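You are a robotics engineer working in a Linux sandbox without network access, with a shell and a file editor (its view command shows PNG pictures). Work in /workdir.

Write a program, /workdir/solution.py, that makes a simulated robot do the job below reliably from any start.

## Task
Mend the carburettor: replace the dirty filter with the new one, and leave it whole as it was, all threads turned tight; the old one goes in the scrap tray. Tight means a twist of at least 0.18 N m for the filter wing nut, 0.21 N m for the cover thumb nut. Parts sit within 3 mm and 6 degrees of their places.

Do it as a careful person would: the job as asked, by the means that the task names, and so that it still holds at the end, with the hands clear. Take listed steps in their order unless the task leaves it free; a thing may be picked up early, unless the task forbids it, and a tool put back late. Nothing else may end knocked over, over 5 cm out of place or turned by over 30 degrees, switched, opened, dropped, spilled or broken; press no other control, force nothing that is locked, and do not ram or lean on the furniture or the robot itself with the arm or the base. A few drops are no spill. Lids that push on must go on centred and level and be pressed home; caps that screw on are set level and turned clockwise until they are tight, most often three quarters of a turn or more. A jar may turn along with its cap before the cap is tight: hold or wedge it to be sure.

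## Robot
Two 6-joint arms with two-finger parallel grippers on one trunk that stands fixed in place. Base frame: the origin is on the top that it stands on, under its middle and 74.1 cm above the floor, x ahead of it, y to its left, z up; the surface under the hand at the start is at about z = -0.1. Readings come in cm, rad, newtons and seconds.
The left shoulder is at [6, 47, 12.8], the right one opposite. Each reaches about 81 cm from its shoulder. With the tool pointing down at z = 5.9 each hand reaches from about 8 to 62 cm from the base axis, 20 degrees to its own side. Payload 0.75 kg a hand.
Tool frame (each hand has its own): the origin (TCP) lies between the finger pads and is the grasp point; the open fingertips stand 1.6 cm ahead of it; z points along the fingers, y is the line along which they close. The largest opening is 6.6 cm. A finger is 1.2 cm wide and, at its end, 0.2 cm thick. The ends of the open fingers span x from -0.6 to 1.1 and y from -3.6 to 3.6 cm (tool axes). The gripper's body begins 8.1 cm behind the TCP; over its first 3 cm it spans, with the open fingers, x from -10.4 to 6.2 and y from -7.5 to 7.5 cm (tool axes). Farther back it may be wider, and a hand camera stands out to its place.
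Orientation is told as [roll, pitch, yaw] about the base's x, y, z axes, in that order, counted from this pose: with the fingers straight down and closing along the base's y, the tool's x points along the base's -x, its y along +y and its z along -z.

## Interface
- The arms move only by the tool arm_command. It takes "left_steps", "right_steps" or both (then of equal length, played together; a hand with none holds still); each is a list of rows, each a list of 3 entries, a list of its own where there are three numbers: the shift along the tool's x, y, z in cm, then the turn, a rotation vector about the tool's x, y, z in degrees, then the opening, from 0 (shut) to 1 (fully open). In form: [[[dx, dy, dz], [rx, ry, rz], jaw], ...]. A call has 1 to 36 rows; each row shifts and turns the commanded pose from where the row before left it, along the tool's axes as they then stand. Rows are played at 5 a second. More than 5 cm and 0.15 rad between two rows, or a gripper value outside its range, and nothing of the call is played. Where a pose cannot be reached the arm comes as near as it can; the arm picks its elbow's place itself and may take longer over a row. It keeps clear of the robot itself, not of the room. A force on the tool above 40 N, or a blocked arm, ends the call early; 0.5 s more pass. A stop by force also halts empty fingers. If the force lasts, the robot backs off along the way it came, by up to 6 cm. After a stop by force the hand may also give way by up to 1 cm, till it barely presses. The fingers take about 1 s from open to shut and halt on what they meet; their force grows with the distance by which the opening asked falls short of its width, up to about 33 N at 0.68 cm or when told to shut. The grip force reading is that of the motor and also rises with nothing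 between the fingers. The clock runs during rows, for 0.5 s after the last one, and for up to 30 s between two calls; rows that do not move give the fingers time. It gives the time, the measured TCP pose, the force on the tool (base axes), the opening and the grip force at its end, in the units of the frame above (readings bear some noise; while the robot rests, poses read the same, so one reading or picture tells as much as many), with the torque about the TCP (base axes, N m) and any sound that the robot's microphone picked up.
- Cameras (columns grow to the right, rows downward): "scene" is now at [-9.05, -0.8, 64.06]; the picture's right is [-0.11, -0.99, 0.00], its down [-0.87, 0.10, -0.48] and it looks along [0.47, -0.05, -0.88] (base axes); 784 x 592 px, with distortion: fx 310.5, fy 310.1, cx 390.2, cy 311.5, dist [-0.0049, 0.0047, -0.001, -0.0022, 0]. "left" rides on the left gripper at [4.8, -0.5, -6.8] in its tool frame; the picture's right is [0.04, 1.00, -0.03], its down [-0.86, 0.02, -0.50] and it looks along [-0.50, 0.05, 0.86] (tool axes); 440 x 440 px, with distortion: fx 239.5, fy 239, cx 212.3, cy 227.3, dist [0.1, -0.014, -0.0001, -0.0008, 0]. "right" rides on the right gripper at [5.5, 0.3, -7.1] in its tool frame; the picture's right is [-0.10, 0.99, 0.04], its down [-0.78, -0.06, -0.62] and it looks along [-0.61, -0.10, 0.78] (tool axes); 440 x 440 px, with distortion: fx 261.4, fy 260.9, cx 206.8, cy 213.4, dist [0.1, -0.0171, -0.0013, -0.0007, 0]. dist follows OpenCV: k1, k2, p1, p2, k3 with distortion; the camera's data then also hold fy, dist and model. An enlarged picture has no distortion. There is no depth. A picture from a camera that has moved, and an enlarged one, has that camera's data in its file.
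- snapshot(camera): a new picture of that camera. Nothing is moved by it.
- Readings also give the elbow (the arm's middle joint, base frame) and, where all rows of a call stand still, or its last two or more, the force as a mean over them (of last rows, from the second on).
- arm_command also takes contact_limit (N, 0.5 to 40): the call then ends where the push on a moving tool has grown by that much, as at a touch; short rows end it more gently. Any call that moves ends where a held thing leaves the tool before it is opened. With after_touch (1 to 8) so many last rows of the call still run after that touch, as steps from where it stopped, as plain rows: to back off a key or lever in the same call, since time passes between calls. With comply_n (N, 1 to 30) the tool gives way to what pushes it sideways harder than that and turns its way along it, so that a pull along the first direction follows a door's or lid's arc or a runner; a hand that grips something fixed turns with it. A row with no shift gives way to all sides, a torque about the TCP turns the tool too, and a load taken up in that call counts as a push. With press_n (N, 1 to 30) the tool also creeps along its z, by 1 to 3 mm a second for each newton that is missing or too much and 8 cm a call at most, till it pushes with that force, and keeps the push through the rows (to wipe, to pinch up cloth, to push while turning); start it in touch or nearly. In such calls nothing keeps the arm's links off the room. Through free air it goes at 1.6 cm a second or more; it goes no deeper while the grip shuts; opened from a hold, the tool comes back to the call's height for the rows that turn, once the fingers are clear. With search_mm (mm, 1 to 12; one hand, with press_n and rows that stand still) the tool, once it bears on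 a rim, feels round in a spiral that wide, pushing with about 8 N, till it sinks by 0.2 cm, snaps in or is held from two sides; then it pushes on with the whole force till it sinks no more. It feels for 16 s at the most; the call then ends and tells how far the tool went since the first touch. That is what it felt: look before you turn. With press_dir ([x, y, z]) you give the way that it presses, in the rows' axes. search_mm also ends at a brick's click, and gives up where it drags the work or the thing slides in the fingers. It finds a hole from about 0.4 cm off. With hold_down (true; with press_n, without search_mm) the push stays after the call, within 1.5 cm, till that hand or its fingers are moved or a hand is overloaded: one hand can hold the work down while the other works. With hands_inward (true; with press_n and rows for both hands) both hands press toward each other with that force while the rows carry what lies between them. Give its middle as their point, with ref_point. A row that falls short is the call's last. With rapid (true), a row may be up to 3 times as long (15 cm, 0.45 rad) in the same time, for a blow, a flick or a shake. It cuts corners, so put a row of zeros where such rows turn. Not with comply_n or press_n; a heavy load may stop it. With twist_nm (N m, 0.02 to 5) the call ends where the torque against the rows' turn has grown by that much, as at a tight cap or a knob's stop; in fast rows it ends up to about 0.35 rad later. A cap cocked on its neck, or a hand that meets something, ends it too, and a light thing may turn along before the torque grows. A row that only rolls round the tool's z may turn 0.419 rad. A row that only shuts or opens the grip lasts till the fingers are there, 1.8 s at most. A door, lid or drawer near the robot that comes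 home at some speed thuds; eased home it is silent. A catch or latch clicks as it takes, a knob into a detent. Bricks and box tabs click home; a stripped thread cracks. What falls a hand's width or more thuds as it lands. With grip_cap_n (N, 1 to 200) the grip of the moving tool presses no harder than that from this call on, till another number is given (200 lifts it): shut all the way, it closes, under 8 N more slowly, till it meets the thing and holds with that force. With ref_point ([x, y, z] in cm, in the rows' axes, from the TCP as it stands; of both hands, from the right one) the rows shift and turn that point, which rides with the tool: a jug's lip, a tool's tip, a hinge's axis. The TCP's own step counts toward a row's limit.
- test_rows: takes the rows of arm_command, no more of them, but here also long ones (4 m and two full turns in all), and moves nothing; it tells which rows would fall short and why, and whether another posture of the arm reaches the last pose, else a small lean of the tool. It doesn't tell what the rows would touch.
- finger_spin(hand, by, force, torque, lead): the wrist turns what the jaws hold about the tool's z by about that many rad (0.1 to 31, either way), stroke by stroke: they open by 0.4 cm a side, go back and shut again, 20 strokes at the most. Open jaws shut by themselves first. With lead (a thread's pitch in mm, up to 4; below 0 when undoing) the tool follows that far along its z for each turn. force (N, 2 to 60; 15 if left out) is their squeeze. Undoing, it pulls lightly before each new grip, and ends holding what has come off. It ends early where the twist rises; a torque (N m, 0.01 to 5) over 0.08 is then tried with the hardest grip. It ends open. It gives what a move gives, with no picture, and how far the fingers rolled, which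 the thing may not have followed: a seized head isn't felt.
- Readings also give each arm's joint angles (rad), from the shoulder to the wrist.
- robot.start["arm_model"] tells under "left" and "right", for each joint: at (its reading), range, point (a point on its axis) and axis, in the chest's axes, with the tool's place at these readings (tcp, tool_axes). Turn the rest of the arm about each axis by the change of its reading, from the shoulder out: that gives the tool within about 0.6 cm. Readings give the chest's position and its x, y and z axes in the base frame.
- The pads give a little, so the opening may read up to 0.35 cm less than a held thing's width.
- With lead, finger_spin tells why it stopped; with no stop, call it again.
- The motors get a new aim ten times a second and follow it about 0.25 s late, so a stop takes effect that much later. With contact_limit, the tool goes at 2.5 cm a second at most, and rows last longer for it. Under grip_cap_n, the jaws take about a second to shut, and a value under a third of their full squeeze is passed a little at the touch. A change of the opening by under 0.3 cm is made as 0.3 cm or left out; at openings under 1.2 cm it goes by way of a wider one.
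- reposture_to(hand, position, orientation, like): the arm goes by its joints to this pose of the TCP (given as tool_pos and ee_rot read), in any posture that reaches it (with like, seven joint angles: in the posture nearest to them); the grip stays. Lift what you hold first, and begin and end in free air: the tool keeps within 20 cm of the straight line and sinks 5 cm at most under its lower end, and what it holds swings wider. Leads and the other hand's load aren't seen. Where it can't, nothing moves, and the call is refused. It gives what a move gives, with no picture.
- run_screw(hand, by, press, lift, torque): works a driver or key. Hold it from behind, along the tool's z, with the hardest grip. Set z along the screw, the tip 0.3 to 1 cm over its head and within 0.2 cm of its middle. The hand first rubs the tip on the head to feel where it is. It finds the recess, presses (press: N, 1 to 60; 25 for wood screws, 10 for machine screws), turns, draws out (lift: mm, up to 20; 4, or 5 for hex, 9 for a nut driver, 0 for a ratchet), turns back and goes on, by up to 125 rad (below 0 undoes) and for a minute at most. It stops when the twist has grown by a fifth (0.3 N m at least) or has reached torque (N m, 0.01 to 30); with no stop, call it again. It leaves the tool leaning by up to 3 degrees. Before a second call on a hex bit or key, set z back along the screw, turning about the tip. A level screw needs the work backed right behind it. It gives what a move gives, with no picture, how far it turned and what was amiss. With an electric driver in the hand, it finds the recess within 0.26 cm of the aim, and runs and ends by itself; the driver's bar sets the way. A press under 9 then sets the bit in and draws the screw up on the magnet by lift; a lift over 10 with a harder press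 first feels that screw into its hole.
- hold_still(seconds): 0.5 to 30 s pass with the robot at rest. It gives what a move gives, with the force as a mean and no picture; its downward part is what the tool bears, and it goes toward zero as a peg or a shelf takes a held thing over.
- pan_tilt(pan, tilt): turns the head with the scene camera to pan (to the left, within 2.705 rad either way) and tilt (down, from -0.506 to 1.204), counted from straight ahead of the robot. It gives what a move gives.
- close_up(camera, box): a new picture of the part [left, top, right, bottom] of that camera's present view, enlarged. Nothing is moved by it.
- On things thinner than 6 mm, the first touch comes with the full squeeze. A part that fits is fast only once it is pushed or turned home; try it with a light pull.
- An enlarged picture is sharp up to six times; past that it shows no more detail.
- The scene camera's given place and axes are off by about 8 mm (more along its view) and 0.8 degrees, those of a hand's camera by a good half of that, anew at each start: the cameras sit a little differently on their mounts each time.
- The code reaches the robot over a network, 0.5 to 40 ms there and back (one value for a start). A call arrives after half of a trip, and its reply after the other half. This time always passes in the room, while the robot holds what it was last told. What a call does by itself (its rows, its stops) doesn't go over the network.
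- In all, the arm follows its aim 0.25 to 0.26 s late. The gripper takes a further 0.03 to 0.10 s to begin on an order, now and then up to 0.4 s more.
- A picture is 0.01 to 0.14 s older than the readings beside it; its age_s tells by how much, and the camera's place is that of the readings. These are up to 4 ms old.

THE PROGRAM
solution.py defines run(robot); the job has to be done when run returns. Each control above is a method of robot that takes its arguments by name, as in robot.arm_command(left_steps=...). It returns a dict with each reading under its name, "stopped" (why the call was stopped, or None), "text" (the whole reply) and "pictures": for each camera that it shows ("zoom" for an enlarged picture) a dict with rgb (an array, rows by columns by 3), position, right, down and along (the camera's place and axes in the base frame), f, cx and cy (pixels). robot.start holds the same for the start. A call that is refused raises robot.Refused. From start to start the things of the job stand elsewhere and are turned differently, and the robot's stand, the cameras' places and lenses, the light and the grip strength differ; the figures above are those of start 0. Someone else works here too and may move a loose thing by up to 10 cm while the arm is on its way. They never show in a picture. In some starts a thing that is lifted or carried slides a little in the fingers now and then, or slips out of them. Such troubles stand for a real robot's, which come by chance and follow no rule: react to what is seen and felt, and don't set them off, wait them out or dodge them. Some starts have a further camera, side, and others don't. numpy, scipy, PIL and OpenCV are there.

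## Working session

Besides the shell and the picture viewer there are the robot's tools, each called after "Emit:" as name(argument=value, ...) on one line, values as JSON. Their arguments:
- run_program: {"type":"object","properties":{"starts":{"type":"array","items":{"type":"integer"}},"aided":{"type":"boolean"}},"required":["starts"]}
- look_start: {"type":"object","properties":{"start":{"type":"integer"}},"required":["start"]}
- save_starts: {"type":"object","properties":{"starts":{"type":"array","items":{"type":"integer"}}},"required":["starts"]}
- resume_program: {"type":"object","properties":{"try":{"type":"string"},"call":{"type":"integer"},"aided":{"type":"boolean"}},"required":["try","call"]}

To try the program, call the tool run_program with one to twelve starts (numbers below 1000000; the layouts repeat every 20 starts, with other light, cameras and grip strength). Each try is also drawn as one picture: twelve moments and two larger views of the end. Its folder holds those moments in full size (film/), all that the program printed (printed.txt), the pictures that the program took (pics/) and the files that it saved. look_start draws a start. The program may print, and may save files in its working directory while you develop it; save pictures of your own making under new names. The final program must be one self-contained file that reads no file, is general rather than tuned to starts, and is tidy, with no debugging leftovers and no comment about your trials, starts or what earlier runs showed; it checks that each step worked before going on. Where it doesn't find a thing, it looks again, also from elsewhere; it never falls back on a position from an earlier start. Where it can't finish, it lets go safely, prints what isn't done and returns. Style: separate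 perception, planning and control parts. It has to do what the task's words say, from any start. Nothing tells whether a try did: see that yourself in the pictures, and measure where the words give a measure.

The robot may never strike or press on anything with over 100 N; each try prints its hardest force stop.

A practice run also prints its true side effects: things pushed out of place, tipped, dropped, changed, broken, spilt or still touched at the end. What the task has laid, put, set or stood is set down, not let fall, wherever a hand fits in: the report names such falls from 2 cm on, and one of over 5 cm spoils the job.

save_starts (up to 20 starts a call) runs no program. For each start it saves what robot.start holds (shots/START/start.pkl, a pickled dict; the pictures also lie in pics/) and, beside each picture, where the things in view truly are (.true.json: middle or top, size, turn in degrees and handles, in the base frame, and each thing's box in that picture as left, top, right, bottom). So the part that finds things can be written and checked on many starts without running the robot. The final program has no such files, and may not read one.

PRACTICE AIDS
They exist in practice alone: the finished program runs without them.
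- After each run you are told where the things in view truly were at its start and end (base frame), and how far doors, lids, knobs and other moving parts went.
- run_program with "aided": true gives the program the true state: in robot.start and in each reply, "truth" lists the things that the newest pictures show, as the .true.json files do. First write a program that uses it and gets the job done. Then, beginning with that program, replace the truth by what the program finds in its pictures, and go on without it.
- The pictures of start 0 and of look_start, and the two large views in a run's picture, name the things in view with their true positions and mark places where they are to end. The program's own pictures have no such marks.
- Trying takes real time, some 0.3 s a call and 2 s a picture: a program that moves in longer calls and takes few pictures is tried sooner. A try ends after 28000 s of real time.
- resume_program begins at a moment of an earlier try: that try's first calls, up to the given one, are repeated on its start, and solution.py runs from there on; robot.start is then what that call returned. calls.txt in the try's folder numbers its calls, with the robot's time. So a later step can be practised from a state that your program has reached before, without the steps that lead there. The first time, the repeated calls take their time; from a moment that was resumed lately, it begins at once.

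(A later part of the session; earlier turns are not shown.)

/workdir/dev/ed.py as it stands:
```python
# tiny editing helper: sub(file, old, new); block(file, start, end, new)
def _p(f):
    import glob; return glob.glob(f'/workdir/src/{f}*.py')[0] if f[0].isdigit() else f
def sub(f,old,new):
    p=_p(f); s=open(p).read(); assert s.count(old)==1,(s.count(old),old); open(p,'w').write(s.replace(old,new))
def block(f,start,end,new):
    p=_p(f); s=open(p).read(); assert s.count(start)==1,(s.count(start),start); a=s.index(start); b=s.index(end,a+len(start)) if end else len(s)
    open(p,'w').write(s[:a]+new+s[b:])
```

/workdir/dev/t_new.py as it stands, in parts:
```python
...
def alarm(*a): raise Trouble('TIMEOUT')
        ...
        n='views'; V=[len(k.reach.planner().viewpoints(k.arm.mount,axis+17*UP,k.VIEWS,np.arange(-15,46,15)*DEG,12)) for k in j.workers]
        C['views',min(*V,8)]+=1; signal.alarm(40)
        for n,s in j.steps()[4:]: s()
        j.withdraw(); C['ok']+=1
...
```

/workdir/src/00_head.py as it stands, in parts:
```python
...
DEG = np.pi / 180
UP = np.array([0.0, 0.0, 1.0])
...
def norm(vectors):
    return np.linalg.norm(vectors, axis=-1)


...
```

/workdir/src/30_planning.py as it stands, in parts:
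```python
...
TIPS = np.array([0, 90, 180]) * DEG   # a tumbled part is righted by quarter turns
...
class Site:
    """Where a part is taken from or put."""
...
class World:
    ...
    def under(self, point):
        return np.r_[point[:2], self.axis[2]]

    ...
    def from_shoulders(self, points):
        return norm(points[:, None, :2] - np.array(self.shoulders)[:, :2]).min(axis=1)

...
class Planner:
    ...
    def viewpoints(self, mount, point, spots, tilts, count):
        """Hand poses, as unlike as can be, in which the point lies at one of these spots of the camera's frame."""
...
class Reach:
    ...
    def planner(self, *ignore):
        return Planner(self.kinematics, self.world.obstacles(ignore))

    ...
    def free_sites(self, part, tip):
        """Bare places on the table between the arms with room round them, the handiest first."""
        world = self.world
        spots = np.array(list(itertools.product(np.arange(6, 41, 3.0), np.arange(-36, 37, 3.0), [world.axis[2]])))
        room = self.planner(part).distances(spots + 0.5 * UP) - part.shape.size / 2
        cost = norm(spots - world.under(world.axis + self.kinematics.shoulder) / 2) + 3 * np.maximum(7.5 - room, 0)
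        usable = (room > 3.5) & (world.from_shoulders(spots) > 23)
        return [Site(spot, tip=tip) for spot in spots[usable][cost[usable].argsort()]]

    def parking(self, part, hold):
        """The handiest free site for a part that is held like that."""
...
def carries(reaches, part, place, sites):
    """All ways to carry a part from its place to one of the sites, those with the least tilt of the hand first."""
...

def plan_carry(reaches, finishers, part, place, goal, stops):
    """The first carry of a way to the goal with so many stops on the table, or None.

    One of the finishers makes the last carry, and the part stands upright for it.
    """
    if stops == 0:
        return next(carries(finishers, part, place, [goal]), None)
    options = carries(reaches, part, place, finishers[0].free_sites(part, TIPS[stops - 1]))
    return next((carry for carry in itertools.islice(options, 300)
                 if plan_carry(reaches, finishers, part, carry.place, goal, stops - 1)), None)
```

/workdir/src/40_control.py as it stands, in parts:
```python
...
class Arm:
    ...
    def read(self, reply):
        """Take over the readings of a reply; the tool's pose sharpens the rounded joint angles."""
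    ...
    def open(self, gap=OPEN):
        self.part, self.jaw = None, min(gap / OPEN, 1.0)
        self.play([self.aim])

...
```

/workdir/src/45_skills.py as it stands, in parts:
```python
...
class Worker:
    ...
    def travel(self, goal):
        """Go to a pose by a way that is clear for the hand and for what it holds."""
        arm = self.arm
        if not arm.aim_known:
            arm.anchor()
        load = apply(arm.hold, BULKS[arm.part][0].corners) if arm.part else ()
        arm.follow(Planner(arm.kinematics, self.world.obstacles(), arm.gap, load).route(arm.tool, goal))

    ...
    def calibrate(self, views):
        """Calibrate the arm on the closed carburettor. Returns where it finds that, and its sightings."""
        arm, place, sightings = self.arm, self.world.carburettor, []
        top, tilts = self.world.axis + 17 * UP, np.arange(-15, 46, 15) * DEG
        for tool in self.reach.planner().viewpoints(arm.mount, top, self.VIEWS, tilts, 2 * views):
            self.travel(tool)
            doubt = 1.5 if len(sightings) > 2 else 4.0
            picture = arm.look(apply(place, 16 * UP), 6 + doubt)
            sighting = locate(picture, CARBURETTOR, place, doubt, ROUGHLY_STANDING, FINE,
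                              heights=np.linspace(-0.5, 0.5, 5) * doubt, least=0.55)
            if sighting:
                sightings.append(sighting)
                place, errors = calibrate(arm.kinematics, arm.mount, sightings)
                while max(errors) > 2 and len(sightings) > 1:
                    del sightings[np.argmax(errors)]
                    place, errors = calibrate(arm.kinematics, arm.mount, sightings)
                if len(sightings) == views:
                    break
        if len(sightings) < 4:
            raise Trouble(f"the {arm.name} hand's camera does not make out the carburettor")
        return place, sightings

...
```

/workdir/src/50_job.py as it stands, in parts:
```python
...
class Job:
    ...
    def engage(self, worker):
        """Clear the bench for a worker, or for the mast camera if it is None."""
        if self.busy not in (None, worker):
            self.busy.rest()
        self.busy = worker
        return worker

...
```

```bash
cd /workdir && python dev/t_plan.py > /tmp/plan_before.txt; python - <<'E'
exec(open('dev/ed.py').read())
sub('30','''        cost = norm(spots - world.under(world.axis + self.kinematics.shoulder) / 2) + 3 * np.maximum(7.5 - room, 0)
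        usable = (room > 3.5) & (world.from_shoulders(spots) > 23)
        return [Site(spot, tip=tip) for spot in spots[usable][cost[usable].argsort()]]
''','''        cost = norm(spots - world.under(world.axis + self.kinematics.shoulder) / 2) + 3 * np.maximum(7.5 - room, 0)
        cramped = (room < 3.5) | (world.from_shoulders(spots) < 23)
        usable = (room > 1.2) & (world.from_shoulders(spots) > 19)
        return [Site(spots[index], tip=tip) for index in np.lexsort((cost, cramped)) if usable[index]]
''')
sub('30','"""Bare places on the table between the arms with room round them, the handiest first."""','"""Bare places on the table between the arms: the handiest first, the cramped ones last."""')
block('30','def plan_carry(','\n\n\n# =====' if '\n\n\n# =====' in open('src/30_planning.py').read().split('def plan_carry(')[1] else '','''def plan_carry(reaches, finishers, part, place, goal, stops):
    """The first carry of a way to the goal with so many stops on the table, or None.

    One of the finishers makes the last carry, and the part stands upright for it.
    """
    budget = iter(range(400))   # how many stops are tried in all

    def search(start, left):
        if left == 0:
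            return next(carries(finishers, part, start, [goal]), None)
        options = carries(reaches, part, start, finishers[0].free_sites(part, TIPS[left - 1]))
        return next((carry for _, carry in zip(budget, options) if search(carry.place, left - 1)), None)

    return search(place, stops)
''')
sub('45','''        top, tilts = self.world.axis + 17 * UP, np.arange(-15, 46, 15) * DEG
        for tool in self.reach.planner().viewpoints(arm.mount, top, self.VIEWS, tilts, 2 * views):
''','''        viewpoints = partial(self.reach.planner().viewpoints, arm.mount, self.world.axis + 17 * UP, self.VIEWS)
        for tool in viewpoints(np.arange(-15, 46, 15) * DEG, 2 * views) + viewpoints([60 * DEG], views):
''')
f='dev/t_new.py'
sub(f,"        C['views',min(*V,8)]+=1; signal.alarm(40)\n","""        k=j.workers[1]; more=k.reach.planner().viewpoints(k.arm.mount,axis+17*UP,k.VIEWS,[60*DEG],6); C['views',min(V[1]+len(more),11)]+=1; signal.alarm(40)
        if V[1]<7:
            for v in more: j.engage(k).travel(v)
""")
E
python dev/lint.py; python dev/t_plan.py > /tmp/plan_after.txt; diff <(sed 's/ [0-9]*s$//' /tmp/plan_before.txt) <(sed 's/ [0-9]*s$//' /tmp/plan_after.txt) && echo same plans; awk '{printf "%s:%s ",$1,$NF}' /tmp/plan_after.txt
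```

```text
nodoc wing_nut; nodoc run; 1825 lines
same plans
0:1s 1:1s 2:1s 3:1s 4:1s 5:1s 6:1s 7:1s 8:1s 9:1s 10:1s 11:1s 12:1s 13:1s 14:1s 15:1s 16:1s 17:2s 18:1s 19:1s 
```

```bash
cd /workdir && (OMP_NUM_THREADS=1 timeout 520 python dev/t_new.py 0 470 > /tmp/n0.txt 2>&1 &) ; OMP_NUM_THREADS=1 timeout 520 python dev/t_new.py 1 470 > /tmp/n1.txt 2>&1; sleep 20; cat /tmp/n0.txt /tmp/n1.txt | cut -c1-220 | head -20
```

```text
carb [32.82  0.79] easel [-19.03 -10.98] filt [39.84 18.69] -12.6 tray [19.11 19.18] l:new10 l:win0 l:cov20 fit the thumb nut TIMEOUT 40s
{('views', 10): 94, 'ok': 299, ('views', 9): 31, ('views', 11): 146, ('views', 6): 3, ('views', 8): 19, ('views', 7): 7, 'FAIL': 1}
```

```bash
cd /workdir && ls && ls backup | tail -5 && wc -l src/*.py && python dev/lint.py; diff -r src backup/src_048; cat /tmp/n0.txt | tail
```

```text
__pycache__
backup
dev
pics
runs
shots
solution.py
src
start0
src_036
src_044
src_047
src_048
src_v1
  145 src/00_head.py
  222 src/10_shapes.py
  282 src/20_perception.py
  393 src/30_planning.py
  219 src/40_control.py
  304 src/45_skills.py
  260 src/50_job.py
 1825 total
nodoc wing_nut; nodoc run; 1825 lines
diff -r src/30_planning.py backup/src_048/30_planning.py
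337c337
<         """Bare places on the table between the arms: the handiest first, the cramped ones last."""
---
>         """Bare places on the table between the arms with room round them, the handiest first."""
342,344c342,343
<         cramped = (room < 3.5) | (world.from_shoulders(spots) < 23)
<         usable = (room > 1.2) & (world.from_shoulders(spots) > 19)
<         return [Site(spots[index], tip=tip) for index in np.lexsort((cost, cramped)) if usable[index]]
---
>         usable = (room > 3.5) & (world.from_shoulders(spots) > 23)
>         return [Site(spot, tip=tip) for spot in spots[usable][cost[usable].argsort()]]
385,393c384,388
<     budget = iter(range(400))   # how many stops are tried in all
< 
<     def search(start, left):
<         if left == 0:
<             return next(carries(finishers, part, start, [goal]), None)
<         options = carries(reaches, part, start, finishers[0].free_sites(part, TIPS[left - 1]))
<         return next((carry for _, carry in zip(budget, options) if search(carry.place, left - 1)), None)
< 
<     return search(place, stops)
---
>     if stops == 0:
>         return next(carries(finishers, part, place, [goal]), None)
>     options = carries(reaches, part, place, finishers[0].free_sites(part, TIPS[stops - 1]))
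>     return next((carry for carry in itertools.islice(options, 300)
>                  if plan_carry(reaches, finishers, part, carry.place, goal, stops - 1)), None)
diff -r src/45_skills.py backup/src_048/45_skills.py
98,99c98,99
<         viewpoints = partial(self.reach.planner().viewpoints, arm.mount, self.world.axis + 17 * UP, self.VIEWS)
<         for tool in viewpoints(np.arange(-15, 46, 15) * DEG, 2 * views) + viewpoints([60 * DEG], views):
---
>         top, tilts = self.world.axis + 17 * UP, np.arange(-15, 46, 15) * DEG
>         for tool in self.reach.planner().viewpoints(arm.mount, top, self.VIEWS, tilts, 2 * views):
carb [31.84 -0.05] easel [-15.37  -1.8 ] filt [ 42.18 -27.11] -13.2 tray [ 13.6  -22.11] r:new10 r:win0 r:cov20 fit the thumb nut TIMEOUT 40s
{('views', 10): 91, 'ok': 326, ('views', 11): 171, ('views', 9): 28, ('views', 8): 23, ('views', 7): 13, ('views', 6): 1, 'FAIL': 1}
```

```bash
cd /workdir && cat src/00_head.py src/10_shapes.py
```

```text
"""Change the air filter of a mower carburettor with a two-armed robot.

The file has five parts: models (the arms' kinematics and the things' shapes),
perception (shapes fitted to pictures, calibration of the arms), planning (clear
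hand poses, routes and parking places), control (an arm's moves and skills) and the job.
Lengths are in cm, angles in rad, poses are 4 x 4 matrices in the base frame.
"""
import itertools
from dataclasses import dataclass, field, replace
from functools import partial

import cv2
import numpy as np
from scipy.optimize import least_squares
from scipy.spatial import ConvexHull
from scipy.spatial.transform import Rotation

DEG = np.pi / 180
UP = np.array([0.0, 0.0, 1.0])


class Trouble(Exception):
    """A step did not work."""


class Dropped(Trouble):
    """The held part has left the fingers."""

    def __init__(self, part, position):
        super().__init__(f"the {part.name} slipped from the fingers")
        self.part, self.position = part, position


# ======================================================================================
# Models: poses and kinematics
# ======================================================================================

def pose(position=(0, 0, 0), turn=(0, 0, 0)):
    """The pose at a position, turned by a rotation vector."""
    matrix = np.eye(4)
    matrix[:3, :3] = cv2.Rodrigues(np.array(turn, float))[0]
    matrix[:3, 3] = position
    return matrix


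def about_y(angle):
    return pose(turn=(0, angle, 0))


def about_z(angle):
    return pose(turn=(0, 0, angle))


def inverse(matrix):
    return np.linalg.inv(matrix)


def apply(matrix, points):
    return np.asarray(points, float) @ matrix[:3, :3].T + matrix[:3, 3]


def turn_of(matrix):
    return Rotation.from_matrix(matrix[:3, :3]).as_rotvec()


def nudged(matrix, shift=(0, 0, 0), turn=(0, 0, 0)):
    """The pose shifted, and turned about its own origin, along the base's axes."""
    result = pose(turn=turn) @ matrix
    result[:3, 3] = matrix[:3, 3] + shift
    return result


def norm(vectors):
    return np.linalg.norm(vectors, axis=-1)


def bearing(vector):
    return np.arctan2(vector[1], vector[0])


def heading(angle):
    return np.array([np.cos(angle), np.sin(angle), 0.0])


def wrap(angle, period=2 * np.pi):
    return (angle + period / 2) % period - period / 2


def jacobian(function, x, step=1e-5):
    value = function(x)
    return np.array([(function(x + step * e) - value) / step for e in np.eye(len(x))]).T


class Kinematics:
    """One arm: nominal, as the robot reads it, and true, as calibrated."""

    UPPER_ARM, FOREARM, HAND = 30.585, 30.0, 20.0
    ELBOW_CRANK = 0.196
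    LOWEST = np.array([-2.9, -1.4, 0.24, -2.8, 0.25, -2.92])
    HIGHEST = np.array([2.9, 1.36, 2.7, 2.8, 2.17, 2.92])

    def __init__(self, shoulder):
        self.shoulder = shoulder
        self.offsets = np.zeros(6)
        self.shift = np.zeros(3)
        self.camera_error = np.eye(4)

    def nominal_pose(self, q):
        elbow = pose(self.shoulder, q[0] * UP) @ about_y(q[1])
        wrist = elbow @ pose(self.UPPER_ARM * UP, (0, q[2], 0)) @ pose(self.FOREARM * UP, q[3] * UP)
        return wrist @ about_y(q[4]) @ pose(self.HAND * UP, q[5] * UP)

    def nominal_joints(self, tool):
        """The joints for a pose of the tool, with the elbow up."""
        a, b = self.UPPER_ARM, self.FOREARM
        wrist = tool[:3, 3] - self.HAND * tool[:3, 2] - self.shoulder
        span = np.clip(norm(wrist), 1.0, a + b - 1e-3)
        pitch = np.arccos(wrist[2] / norm(wrist)) - np.arccos((a * a + span ** 2 - b * b) / (2 * a * span))
        bend = np.arccos((span ** 2 - a * a - b * b) / (2 * a * b))
        m = (about_z(bearing(wrist)) @ about_y(pitch + bend)).T @ tool
        return np.array([bearing(wrist), pitch, bend, np.arctan2(m[1, 2], m[0, 2]),
                         np.arccos(np.clip(m[2, 2], -1, 1)), np.arctan2(m[2, 1], -m[2, 0])])

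    def true_pose(self, q):
        return pose(self.shift) @ self.nominal_pose(q + self.offsets)

    def true_joints(self, tool):
        return self.nominal_joints(pose(-self.shift) @ tool) - self.offsets

    def reaches(self, tool):
        q = self.true_joints(tool)
        return bool(np.all(q > self.LOWEST) and np.all(q < self.HIGHEST))

    def outward(self, point):
        return bearing(point - self.shoulder)

    def within_reach(self, tool, most_lean):
        """The pose, leant outward about the TCP no more than it takes to reach it; None if that fails."""
        sideways = heading(self.outward(tool[:3, 3]) - np.pi / 2)
        leant = (nudged(tool, turn=lean * sideways) for lean in np.arange(0, most_lean + 1e-6, DEG))
        return next(filter(self.reaches, leant), None)

    def true_camera(self, q, given):
        """Where the hand's camera truly is when the robot gives its pose as `given`."""
        return self.true_pose(q) @ self.camera_error @ inverse(self.nominal_pose(q)) @ given


# ======================================================================================
# Models: shapes of the things
# ======================================================================================

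def lathe(*profile, sides=40):
    """Corners of a body of revolution from (radius, height) pairs."""
    angles = np.arange(sides) * 2 * np.pi / sides
    return np.array([(r * np.cos(a), r * np.sin(a), z) for r, z in profile for a in angles])


def cylinder(radius, bottom, top, sides=40):
    return lathe((radius, bottom), (radius, top), sides=sides)


def slab(outline, thickness):
    """Corners of an outline in the x-z plane, thickened along y."""
    return np.array([(x, side * thickness / 2, z) for x, z in outline for side in (-1, 1)])


def rectangle(length, width, height):
    return np.array([(x * length / 2, y * width / 2, height) for x, y in ((1, 1), (-1, 1), (-1, -1), (1, -1))])


def box(length, width, height):
    return np.vstack([rectangle(length, width, 0), rectangle(length, width, height)])


class Solid:
    """A convex body, with a colour if it has a dependable one."""

    def __init__(self, corners, colour=None):
        hull = ConvexHull(corners)
        self.corners, self.colour = corners, colour
        self.planes = np.unique(hull.equations.round(6), axis=0)
        self.edges = []
        for face, neighbours in enumerate(hull.neighbors):
            for opposite, other in enumerate(neighbours):
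                a, b = hull.equations[[face, other], :3]
                if face < other and a @ b < 1 - 1e-6:
                    start, end = corners[np.delete(hull.simplices[face], opposite)]
                    self.edges.append((start, end, a, b, a @ b < 0.75, 1.0))

    def entry(self, eye, rays):
        """At what multiple of each ray it enters the body; infinite if it misses."""
        along = rays @ self.planes[:, :3].T + 1e-12
        crossing = -(self.planes[:, :3] @ eye + self.planes[:, 3] + 0.02) / along
        enter = np.where(along < 0, crossing, 0).max(axis=1)
        leave = np.where(along > 0, crossing, np.inf).min(axis=1)
        return np.where(enter < leave, enter, np.inf)


def mark(loop, facing=1, weight=3.0):
    """Edges of a closed line, such as a hole's rim, on an upper or a lower face."""
    return [(a, b, facing * UP, facing * UP, True, weight) for a, b in zip(loop, np.roll(loop, 1, axis=0))]


class Shape:
    """A thing made of solids; its origin is the middle of its foot.

    `period` is the turn about its axis after which it looks the same, 0 if it is round.
    """

    def __init__(self, solids, marks=(), period=0.0):
        self.solids, self.period = solids, period
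        edges = [edge for solid in solids for edge in solid.edges] + list(marks)
        self.starts, self.ends, self.faces_a, self.faces_b, self.sharp, self.weights = map(np.array, zip(*edges))
        self.corners = np.vstack([solid.corners for solid in solids])
        low, high = self.corners.min(axis=0), self.corners.max(axis=0)
        self.middle, self.size, self.height = (low + high) / 2, (high - low).max(), high[2]

    def footing(self, place):
        """The point under the shape's middle that is level with its lowest corner."""
        return np.r_[apply(place, self.middle)[:2], apply(place, self.corners)[:, 2].min()]

    def resting(self, footing, turned):
        """The shape's place when it is turned like this and rests on the footing."""
        return pose(footing - self.footing(turned)) @ turned

    def entries(self, eye, points):
        return np.array([solid.entry(eye, points - eye) for solid in self.solids])

    def hides(self, eye, points):
        return self.entries(eye, points).min(axis=0) < 1

    def outline(self, eye, count):
        """Points and directions of the edges that are seen from the eye, and how long these look in all."""
        front_a = np.sum((eye - self.starts) * self.faces_a, axis=1) > 0
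        front_b = np.sum((eye - self.starts) * self.faces_b, axis=1) > 0
        drawn = (front_a != front_b) | (self.sharp & front_a)
        starts, spans = self.starts[drawn], (self.ends - self.starts)[drawn]
        lengths = self.weights[drawn] * norm(np.cross(starts - eye, spans)) / norm(starts - eye) ** 2
        spread = np.interp((np.arange(count) + 0.5) / count * lengths.sum(),
                           np.r_[0, np.cumsum(lengths)], np.arange(len(lengths) + 1))
        index = spread.astype(int)
        points = starts[index] + (spread - index)[:, None] * spans[index]
        seen = ~self.hides(eye, points)
        return points[seen], spans[index][seen], lengths.sum() * seen.mean()

    def patches(self, eye):
        """For each colour, surface points of that colour that are seen from the eye."""
        patches = {}
        for index, solid in enumerate(self.solids):
            if solid.colour:
                picks = solid.corners[np.arange(24) * 37 % len(solid.corners)]
                middle = solid.corners.mean(axis=0)
                inside = middle + np.linspace(0.3, 0.85, 24)[:, None] * (picks - middle)
                entries = self.entries(eye, inside)
                first = entries.argmin(axis=0) == index
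                if first.sum() >= 3:
                    patches[solid.colour] = eye + (inside - eye)[first] * entries[index, first, None]
        return patches


SEAT_HEIGHT, FILTER_HEIGHT, COVER_HEIGHT, STUD_HEIGHT = 8.8, 5.8, 9.2, 18.7
COVER_DECK = SEAT_HEIGHT + 7.6           # the height of the flat round the cover's knob
FINGERTIPS = np.array([0.0, 0.0, 1.6])   # in the tool's frame
OPEN, AJAR = 6.6, 5.3                    # the fingers' widest gap, and one that keeps them over the filter
FULL_GRIP = 200                          # N: a cap that leaves the grip its whole strength


@dataclass(frozen=True)
class Grip:
    """Where and how hard the finger pads hold a part."""
    height: float              # over the part's foot
    width: float
    force: float = FULL_GRIP
    yaw: float = None          # of the hand against the part, where it matters
    most_tilt: float = np.pi   # of the hand against the part's axis
    firm: bool = True          # whether the part can be fitted with it


@dataclass(frozen=True, eq=False)
class Part:
    """A loose thing."""
    name: str
    shape: Shape
    tumbles: tuple = ()     # how else it can rest: by what angle it is tipped, and rolled about its axis
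    grips: tuple = ()       # the first is for fitting it, the last for picking it up when it lies
    seat: float = 0.0       # height of its foot over the table when it is fitted
    hole: float = 0.0       # height over its foot of the hole that the stud must find
    pitch: float = 0.0      # of its thread, if it is a nut

    @property
    def lean(self):
        """How far it may lean on the stud."""
        return 5 * DEG if self.pitch else 0.0

    def rests(self, footing):
        """The places in which it can rest on a footing, the upright one first."""
        return [self.shape.resting(footing, about_y(tip) @ about_z(roll)) for tip, roll in ((0, 0), *self.tumbles)]

    def turning_grip(self, way):
        """The grip for turning it clockwise (1) or back (-1)."""
        return [grip for grip in self.grips if grip.firm][0 if way > 0 else -1]


ON_SIDE, ON_HEAD = (90 * DEG, 0), (180 * DEG, 0)


def thumb_nut_solids(foot=0.0):
    return [Solid(lathe((1.5, 0.25), (1.59, 0.33), (1.59, 1.52), (1.42, 1.6), sides=10) + foot * UP),
            Solid(cylinder(1.245, foot, foot + 0.5))]


def brass_ring(height, facing=1):
    return mark(lathe((0.535, height)), facing) + mark(lathe((0.335, height)), facing, 1.5)


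def cover_solids(foot=0.0):
    return [Solid(lathe((4.3, 0), (4.3, 6.7), (4.2, 7.12), (3.9, 7.38), (2.0, 7.6)) + foot * UP, "red"),
            Solid(lathe((2.0, 7.6), (2.0, 9.1), (1.9, COVER_HEIGHT)) + foot * UP)]


def thumb_nut():
    shape = Shape(thumb_nut_solids(), brass_ring(1.6) + brass_ring(0, -1), period=36 * DEG)
    return Part("thumb nut", shape, (ON_SIDE, ON_HEAD), (Grip(1.05, 2.95),), SEAT_HEIGHT + COVER_HEIGHT, pitch=0.1)


def cover():
    shape = Shape(cover_solids(), mark(lathe((0.36, COVER_HEIGHT)), weight=5.0))
    grips = (Grip(8.6, 3.9, 28, most_tilt=50 * DEG), Grip(8.85, 3.9, most_tilt=95 * DEG, firm=False))
    return Part("cover", shape, (ON_SIDE,), grips, SEAT_HEIGHT, hole=8.75)


def wing_nut():
    wing = slab([(0.7, 0.15), (0.9, 0.15), (1.7, 0.7), (1.9, 1.25), (1.8, 1.6), (1.4, 1.7), (1, 1.5), (0.7, 0.9)], 0.3)
    shape = Shape([Solid(cylinder(0.8, 0, 0.8)), Solid(wing), Solid(wing * (-1, 1, 1))],
                  mark(lathe((0.425, 0.8))) + mark(lathe((0.425, 0)), -1), period=np.pi)
    tumbles = ((90 * DEG, 71 * DEG), (90 * DEG, 109 * DEG), (126 * DEG, 90 * DEG))
    by_hub = [Grip(0.5, 1.42, yaw=side * 22.5 * DEG) for side in (-1, 1)]
    by_wing_tips = Grip(1.15, 3.65, 15, yaw=90 * DEG, firm=False)
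    return Part("wing nut", shape, tumbles, (*by_hub, by_wing_tips), SEAT_HEIGHT + FILTER_HEIGHT, pitch=0.125)


def air_filter(name, colour):
    shape = Shape([Solid(cylinder(2.8, 0, 0.5)), Solid(cylinder(2.7, 0.4, 5.4), colour),
                   Solid(cylinder(2.8, 5.3, FILTER_HEIGHT))],
                  mark(lathe((0.45, FILTER_HEIGHT)), 1, 5.0) + mark(lathe((1.75, 0)), -1, 0.5))
    return Part(name, shape, (ON_SIDE, ON_HEAD), (Grip(4.4, 5.5, 18),), SEAT_HEIGHT, hole=5.3)


def scrap_tray():
    posts = [cylinder(0.8, 0, 3.2, sides=12) + corner for corner in rectangle(11.3, 9.2, 0)]
    return Part("scrap tray", Shape([Solid(np.vstack(posts), "blue")], period=np.pi))


def fingers_shape(gap):
    """The two fingers in the tool's frame, a little oversized, as they hide things from the camera."""
    sections = ((1.85, -0.8, 0.8, 0.5), (-3.0, -2.1, 2.2, 2.4), (-6.0, -2.9, 3.6, 2.8))
    finger = np.array([(x, gap / 2 + y, z) for z, left, right, thick in sections
                       for x in (left, right) for y in (0, thick)])
    return Shape([Solid(finger), Solid(finger * (1, -1, 1))])


THUMB_NUT, COVER, WING_NUT, TRAY = thumb_nut(), cover(), wing_nut(), scrap_tray()
DIRTY_FILTER, NEW_FILTER = air_filter("dirty filter", "dark"), air_filter("new filter", "yellow")
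DISH = Solid(cylinder(4.72, 8.4, 9.4))
CARBURETTOR = Shape([DISH, *cover_solids(SEAT_HEIGHT), *thumb_nut_solids(18.03)], brass_ring(19.63), period=36 * DEG)
BARE_STUD = Shape([DISH, Solid(cylinder(0.34, SEAT_HEIGHT, STUD_HEIGHT, sides=12))])
LEAFLET = Shape([Solid(slab([(0, 0.3), (15, 26.3), (0.1, 0.3)], 42))], period=2 * np.pi)
```

```bash
cd /workdir && cat src/20_perception.py
```

```text
# ======================================================================================
# Perception: shapes fitted to pictures
# ======================================================================================

HUES = {"red": (0, 24), "yellow": (42, 17), "blue": (215, 28)}
CHANCE, LIKELY, SURE = 0.23, 0.4, 0.62   # scores of a sighting
COARSE, FINE = 24, 40                    # steps of a search along the size of the sought thing

# How far a fit may shift and turn a thing along the base's axes.
STANDING = (2.0, 2.0, 0.1, 0.2 * DEG, 0.2 * DEG, 20 * DEG)
UPRIGHT = (2.0, 2.0, 3.0, 0.2 * DEG, 0.2 * DEG, 20 * DEG)
RESTING = (2.0, 2.0, 0.15, 1.5 * DEG, 1.5 * DEG, 20 * DEG)
ROUGHLY_STANDING = (2.0, 2.0, 1.0, 4 * DEG, 4 * DEG, 20 * DEG)
ON_THREAD = (0.2, 0.2, 1.0, 0.2 * DEG, 0.2 * DEG, 20 * DEG)
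ON_STUD = (0.3, 0.3, 1.0, 3 * DEG, 3 * DEG, 20 * DEG)
IN_HAND = (0.5, 0.5, 0.2, 2 * DEG, 2 * DEG, 20 * DEG)


def given_pose(data):
    """The pose that the robot gives for a picture's camera."""
    axes = np.array([data["right"], data["down"], data["along"]]).T
    return pose(data["position"], Rotation.from_matrix(axes).as_rotvec())


class Picture:
    """An undistorted picture with its camera's pose and what stands in front of the lens."""

    def __init__(self, data, camera, blockers=(), joints=None):
        self.rgb = data["rgb"].astype(np.float32)
        self.focal, self.centre = data["f"], np.array([data["cx"], data["cy"]])
        self.given, self.camera, self.eye = given_pose(data), camera, camera[:3, 3]
        self.blockers, self.joints = blockers, joints
        self.maps = {}

    def project(self, points, camera=None):
        camera = self.camera if camera is None else camera
        local = (points - camera[:3, 3]) @ camera[:3, :3]
        return local[..., :2] / np.maximum(local[..., 2:], 0.1) * self.focal + self.centre

    def pixels_per_cm(self, point):
        return self.focal / max((point - self.eye) @ self.camera[:3, 2], 1.0)

    def shows(self, points):
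        pixels = self.project(points)
        shown = np.all((pixels > 2) & (pixels < np.array(self.rgb.shape[1::-1]) - 3), axis=1)
        for shape, place in self.blockers:
            shown &= ~shape.hides(apply(inverse(place), self.eye), apply(inverse(place), points))
        return shown

    def edge_map(self, blur):
        """Twice the edges' angle at each pixel as a complex number; its size nears 1 at a clear edge."""
        blur = 1.3 ** round(np.log(max(blur, 0.7)) / np.log(1.3))
        if blur not in self.maps:
            dy, dx = np.gradient(cv2.GaussianBlur(self.rgb, (0, 0), blur) * blur, axis=(0, 1))
            doubled = np.sum((dx + 1j * dy) ** 2, axis=2)
            self.maps[blur] = np.pad(doubled / (np.abs(doubled) + 40), 1).astype(np.complex64)
        return self.maps[blur]

    def colour_map(self, colour):
        """Which pixels have this colour."""
        if colour not in self.maps:
            smooth = cv2.GaussianBlur(self.rgb, (0, 0), 1.0)
            hue, saturation, value = cv2.split(cv2.cvtColor(smooth, cv2.COLOR_RGB2HSV))
            if colour == "dark":
                found = value < 0.6 * np.percentile(value, 85)
            else:
                middle, spread = HUES[colour]
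                found = (np.abs(wrap(hue - middle, 360)) < spread) & (saturation > 0.38) & (value > 25)
            self.maps[colour] = np.pad(found, 1)
        return self.maps[colour]

    def sample(self, padded_map, points):
        pixels = np.clip(self.project(points) + 1.5, 0, np.array(padded_map.shape[::-1]) - 1).astype(np.int32)
        return padded_map[pixels[..., 1], pixels[..., 0]]

    def outline(self, shape, place, count, whole=False):
        """The shape's edge points that show here, their normals in the picture, and their share of all."""
        points, spans, _ = shape.outline(apply(inverse(place), self.eye), count)
        shown = self.shows(apply(place, points)) | whole
        points, spans = points[shown], spans[shown]
        along = self.project(apply(place, points + 0.01 * spans)) - self.project(apply(place, points))
        return points, along[:, ::-1] * (1, -1) / (norm(along)[:, None] + 1e-12), shown.mean()


@dataclass
class Sighting:
    """Where a shape was seen, how well it fits, and the edge points that say so."""
    place: np.ndarray
    score: float
    picture: Picture
    points: np.ndarray
    normals: np.ndarray
    pixels: np.ndarray

    def misfit(self, place, camera=None):
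        return np.sum((self.picture.project(apply(place, self.points), camera) - self.pixels) * self.normals, axis=1)


def likeness(picture, shape, place, shifts, blur_cm, count, whole):
    """How well the shape's edges and colours match the picture at each shift from the place, up to 1.

    With `whole` no allowance is made for what is hidden.
    """
    points, normals, share = picture.outline(shape, place, count, whole)
    if share < 0.25 or len(points) < 8:
        return np.zeros(len(shifts))
    edges = picture.edge_map(blur_cm * picture.pixels_per_cm(apply(place, shape.middle)))
    expected = (normals[:, 0] - 1j * normals[:, 1]) ** 2
    score = (picture.sample(edges, apply(place, points) + shifts[:, None]) @ expected).real / len(points)
    for colour, patch in shape.patches(apply(inverse(place), picture.eye)).items():
        patch = apply(place, patch)
        patch = patch[picture.shows(patch) | whole]
        if len(patch) >= 3:
            coloured = picture.sample(picture.colour_map(colour), patch + shifts[:, None]).mean(axis=1)
            score *= np.minimum(0.3 + coloured, 1)
    return score * min(0.5 + share, 1)


def match_edges(picture, shape, place, reach):
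    """Pair the shape's edge points with the picture's best edge within `reach` pixels across them."""
    points, normals, _ = picture.outline(shape, place, 260)
    pixels = picture.project(apply(place, points))
    if len(points) == 0:
        return points, normals, pixels
    across = np.arange(-reach - 2, reach + 2.1, 0.5)
    along = np.arange(-2, 3)[:, None, None] * normals[:, ::-1] * (1, -1)
    grid = ((pixels + along)[:, :, None] + across[:, None] * normals[:, None]).astype(np.float32)
    profiles = np.mean([cv2.remap(picture.rgb, g, None, cv2.INTER_LINEAR, borderMode=cv2.BORDER_REPLICATE)
                        for g in grid], axis=0)
    slopes = norm(profiles[:, 4:] - profiles[:, :-4])
    before, here, after, across = slopes[:, :-2], slopes[:, 1:-1], slopes[:, 2:], across[3:-3]
    merit = (here >= before) & (here > after)
    best = np.arange(len(points)), (merit * here / (here + 25) * np.exp(-(across / reach) ** 2)).argmax(axis=1)
    clear = merit[best] & (here[best] > 5)
    fraction = (after - before)[best] / (4 * (2 * here - before - after)[best] + 1e-6)
    pixels = pixels + (across[best[1]] + fraction)[:, None] * normals
    return points[clear], normals[clear], pixels[clear]


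def refine(picture, shape, guess, freedom, slack, whole):
    """Fit the shape's pose to the edges near the guess; `freedom` is how far each coordinate may go."""
    pivot = pose(shape.middle)
    scale = picture.pixels_per_cm(apply(guess, shape.middle))

    def placed(x):
        return nudged(guess @ pivot, *np.split(x * freedom, 2)) @ inverse(pivot)

    x = np.zeros(6)
    for reach in np.maximum(slack * scale * np.array([1.0, 0.7, 0.45, 0.25, 0.15]), 2.5):
        sighting = Sighting(guess, 0.0, picture, *match_edges(picture, shape, placed(x), reach))
        if len(sighting.points) < 15:
            return sighting
        slope = jacobian(lambda v: sighting.misfit(placed(v)), x)
        for _ in range(5):
            misfit = sighting.misfit(placed(x))
            weighted = slope.T / (1 + (misfit / (0.25 * reach)) ** 2) / reach ** 2
            x = x - np.linalg.solve(weighted @ slope + np.eye(6), weighted @ misfit + x)
    score = likeness(picture, shape, placed(x), np.zeros((1, 3)), shape.size / 140, 200, whole)[0]
    return replace(sighting, place=placed(x), score=score)


def spins(shape, place, step):
    """The place turned about the vertical in all the ways that look different."""
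    upright = abs(place[2, 2]) > 0.99
    period, pivot = (shape.period, place[:3, 3]) if upright else (2 * np.pi, shape.footing(place))
    count = int(np.ceil(period * shape.size / 3 / step)) or 1
    return [pose(pivot, period * i / count * UP) @ pose(-pivot) @ place for i in range(count)]


def locate(picture, shape, guess, radius, freedom=STANDING, fineness=COARSE, heights=(0.0,), turned=True, allowed=None,
           least=LIKELY):
    """The best sighting of the shape within `radius` of the guess, or None.

    `allowed` may tell for an array of foot positions which of them are possible.
    A search that is wider than the thing takes it only where it shows well.
    """
    step, wide = shape.size / fineness, radius > shape.size
    tiles = int(np.ceil(radius / (0.15 * norm(guess[:3, 3] - picture.eye))))
    tile = radius / tiles
    ticks = np.arange(-np.ceil(tile / step), np.ceil(tile / step) + 1) * step
    shifts = np.array(list(itertools.product(ticks, ticks, heights)))
    candidates = []
    for x, y in itertools.product(np.arange(1 - tiles, tiles, 2) * tile, repeat=2):
        centre = nudged(guess, (x, y, 0))
        usable = shifts[norm(shifts[:, :2] + (x, y)) <= radius + step]
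        if allowed:
            usable = usable[allowed(centre[:3, 3] + usable)]
        if wide:
            usable = usable[picture.shows(apply(centre, shape.middle) + usable)]
        for place in (spins(shape, centre, step) if turned else [centre]) if len(usable) else ():
            scores = likeness(picture, shape, place, usable, 0.5 * step, 90, wide)
            scores *= 1 - 0.1 * norm(usable[:, :2] + (x, y)) / (radius + step)
            candidates.append((scores.max(), nudged(place, usable[scores.argmax()])))
    candidates.sort(key=lambda candidate: -candidate[0])
    sightings = [refine(picture, shape, place, np.array(freedom), 1.5 * step, wide)
                 for score, place in candidates[:5] if score > max(0.1, 0.75 * candidates[0][0])]
    return max((s for s in sightings if s.score > least), key=lambda s: s.score, default=None)


def locate_resting(picture, part, footing, radius, enough=1.0, **options):
    """The best sighting of a part near the footing, whether it stands or has tumbled over; or None.

    The search ends at the first way of resting that scores `enough`.
    """
    def evidence(sighting):
        *_, length = part.shape.outline(apply(inverse(sighting.place), picture.eye), 200)
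        return (sighting.score - CHANCE) * length

    sightings = []
    for rest in part.rests(footing):
        sightings += filter(None, [locate(picture, part.shape, rest, radius, RESTING, **options)])
        if any(sighting.score >= enough for sighting in sightings):
            break
    return max(sightings, key=evidence, default=None)


class Camera:
    """Takes enlarged pictures of chosen spots."""

    def __init__(self, robot, name, data):
        self.robot, self.name = robot, name
        self.focal, self.centre = data["f"], np.array([data["cx"], data["cy"]])
        self.size = np.array(data["rgb"].shape[1::-1])

    def close_up(self, camera, point, radius):
        local = apply(inverse(camera), point)
        depth = max(local[2], 1.0)
        half = np.clip(self.focal * radius * norm(local) / depth ** 2 / self.size[1], 1 / 12, 1 / 2) * self.size
        middle = np.clip(local[:2] / depth * self.focal + self.centre, half, self.size - half)
        box = [int(round(v)) for v in (*(middle - half), *(middle + half))]
        return self.robot.close_up(camera=self.name, box=box)["pictures"]["zoom"]


class SceneCamera(Camera):
    """The camera on the mast; `shift` brings what it sees into line with the arms."""

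    def __init__(self, robot):
        super().__init__(robot, "scene", robot.start["pictures"]["scene"])
        self.given, self.shift = given_pose(robot.start["pictures"]["scene"]), np.zeros(3)

    def turn(self, pan, tilt):
        """Turn the head and take a picture of all that it sees."""
        self.robot.pan_tilt(pan=pan, tilt=tilt)
        return self.look(np.zeros(3), np.inf)

    def look(self, point, radius, blockers=()):
        data = self.close_up(pose(self.shift) @ self.given, point, radius)
        self.given = given_pose(data)
        return Picture(data, pose(self.shift) @ self.given, blockers)


def calibrate(kinematics, mount, sightings, touch=None):
    """Fit an arm's joint offsets and its camera's seat to sightings of the closed carburettor.

    `touch` are the joints at which the fingers, ajar, touched the cover's deck.
    Returns the carburettor's place and each sighting's median misfit in pixels.
    """
    spread = np.r_[np.array([1, 1, 4, 4, 3]) * DEG, [0.4] * 3, [0.6 * DEG] * 3, [3.0] * 3]
    first, tips = sightings[0].place[:3, 3], FINGERTIPS + np.outer((-0.5, 0.5), (0, AJAR, 0))
    yaws = [bearing(sighting.place[:, 0]) for sighting in sightings]

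    def adopt(x):
        offsets, seat, lean, moved = np.split(x * spread, [5, 8, 11])
        kinematics.offsets = np.r_[0, offsets]
        kinematics.camera_error = mount @ pose(seat, lean) @ inverse(mount)
        foot = first + moved
        return foot, [s.misfit(pose(foot, yaw * UP), kinematics.true_camera(s.picture.joints, s.picture.given))
                      for s, yaw in zip(sightings, yaws)]

    def residuals(x, softness):
        foot, misfits = adopt(x)
        misfit = np.concatenate(misfits)
        gap = 0 if touch is None else apply(kinematics.true_pose(touch), tips)[:, 2].min() - foot[2] - COVER_DECK
        return np.r_[0.5 * misfit / (1 + (misfit / softness) ** 2) ** 0.4, x, gap / 0.002]

    x = np.zeros(len(spread))
    for softness in (50.0, 1.0):
        x = least_squares(residuals, x, args=(softness,), max_nfev=20).x
    foot, misfits = adopt(x)
    return pose(foot, yaws[-1] * UP), [np.median(np.abs(misfit)) for misfit in misfits]
```

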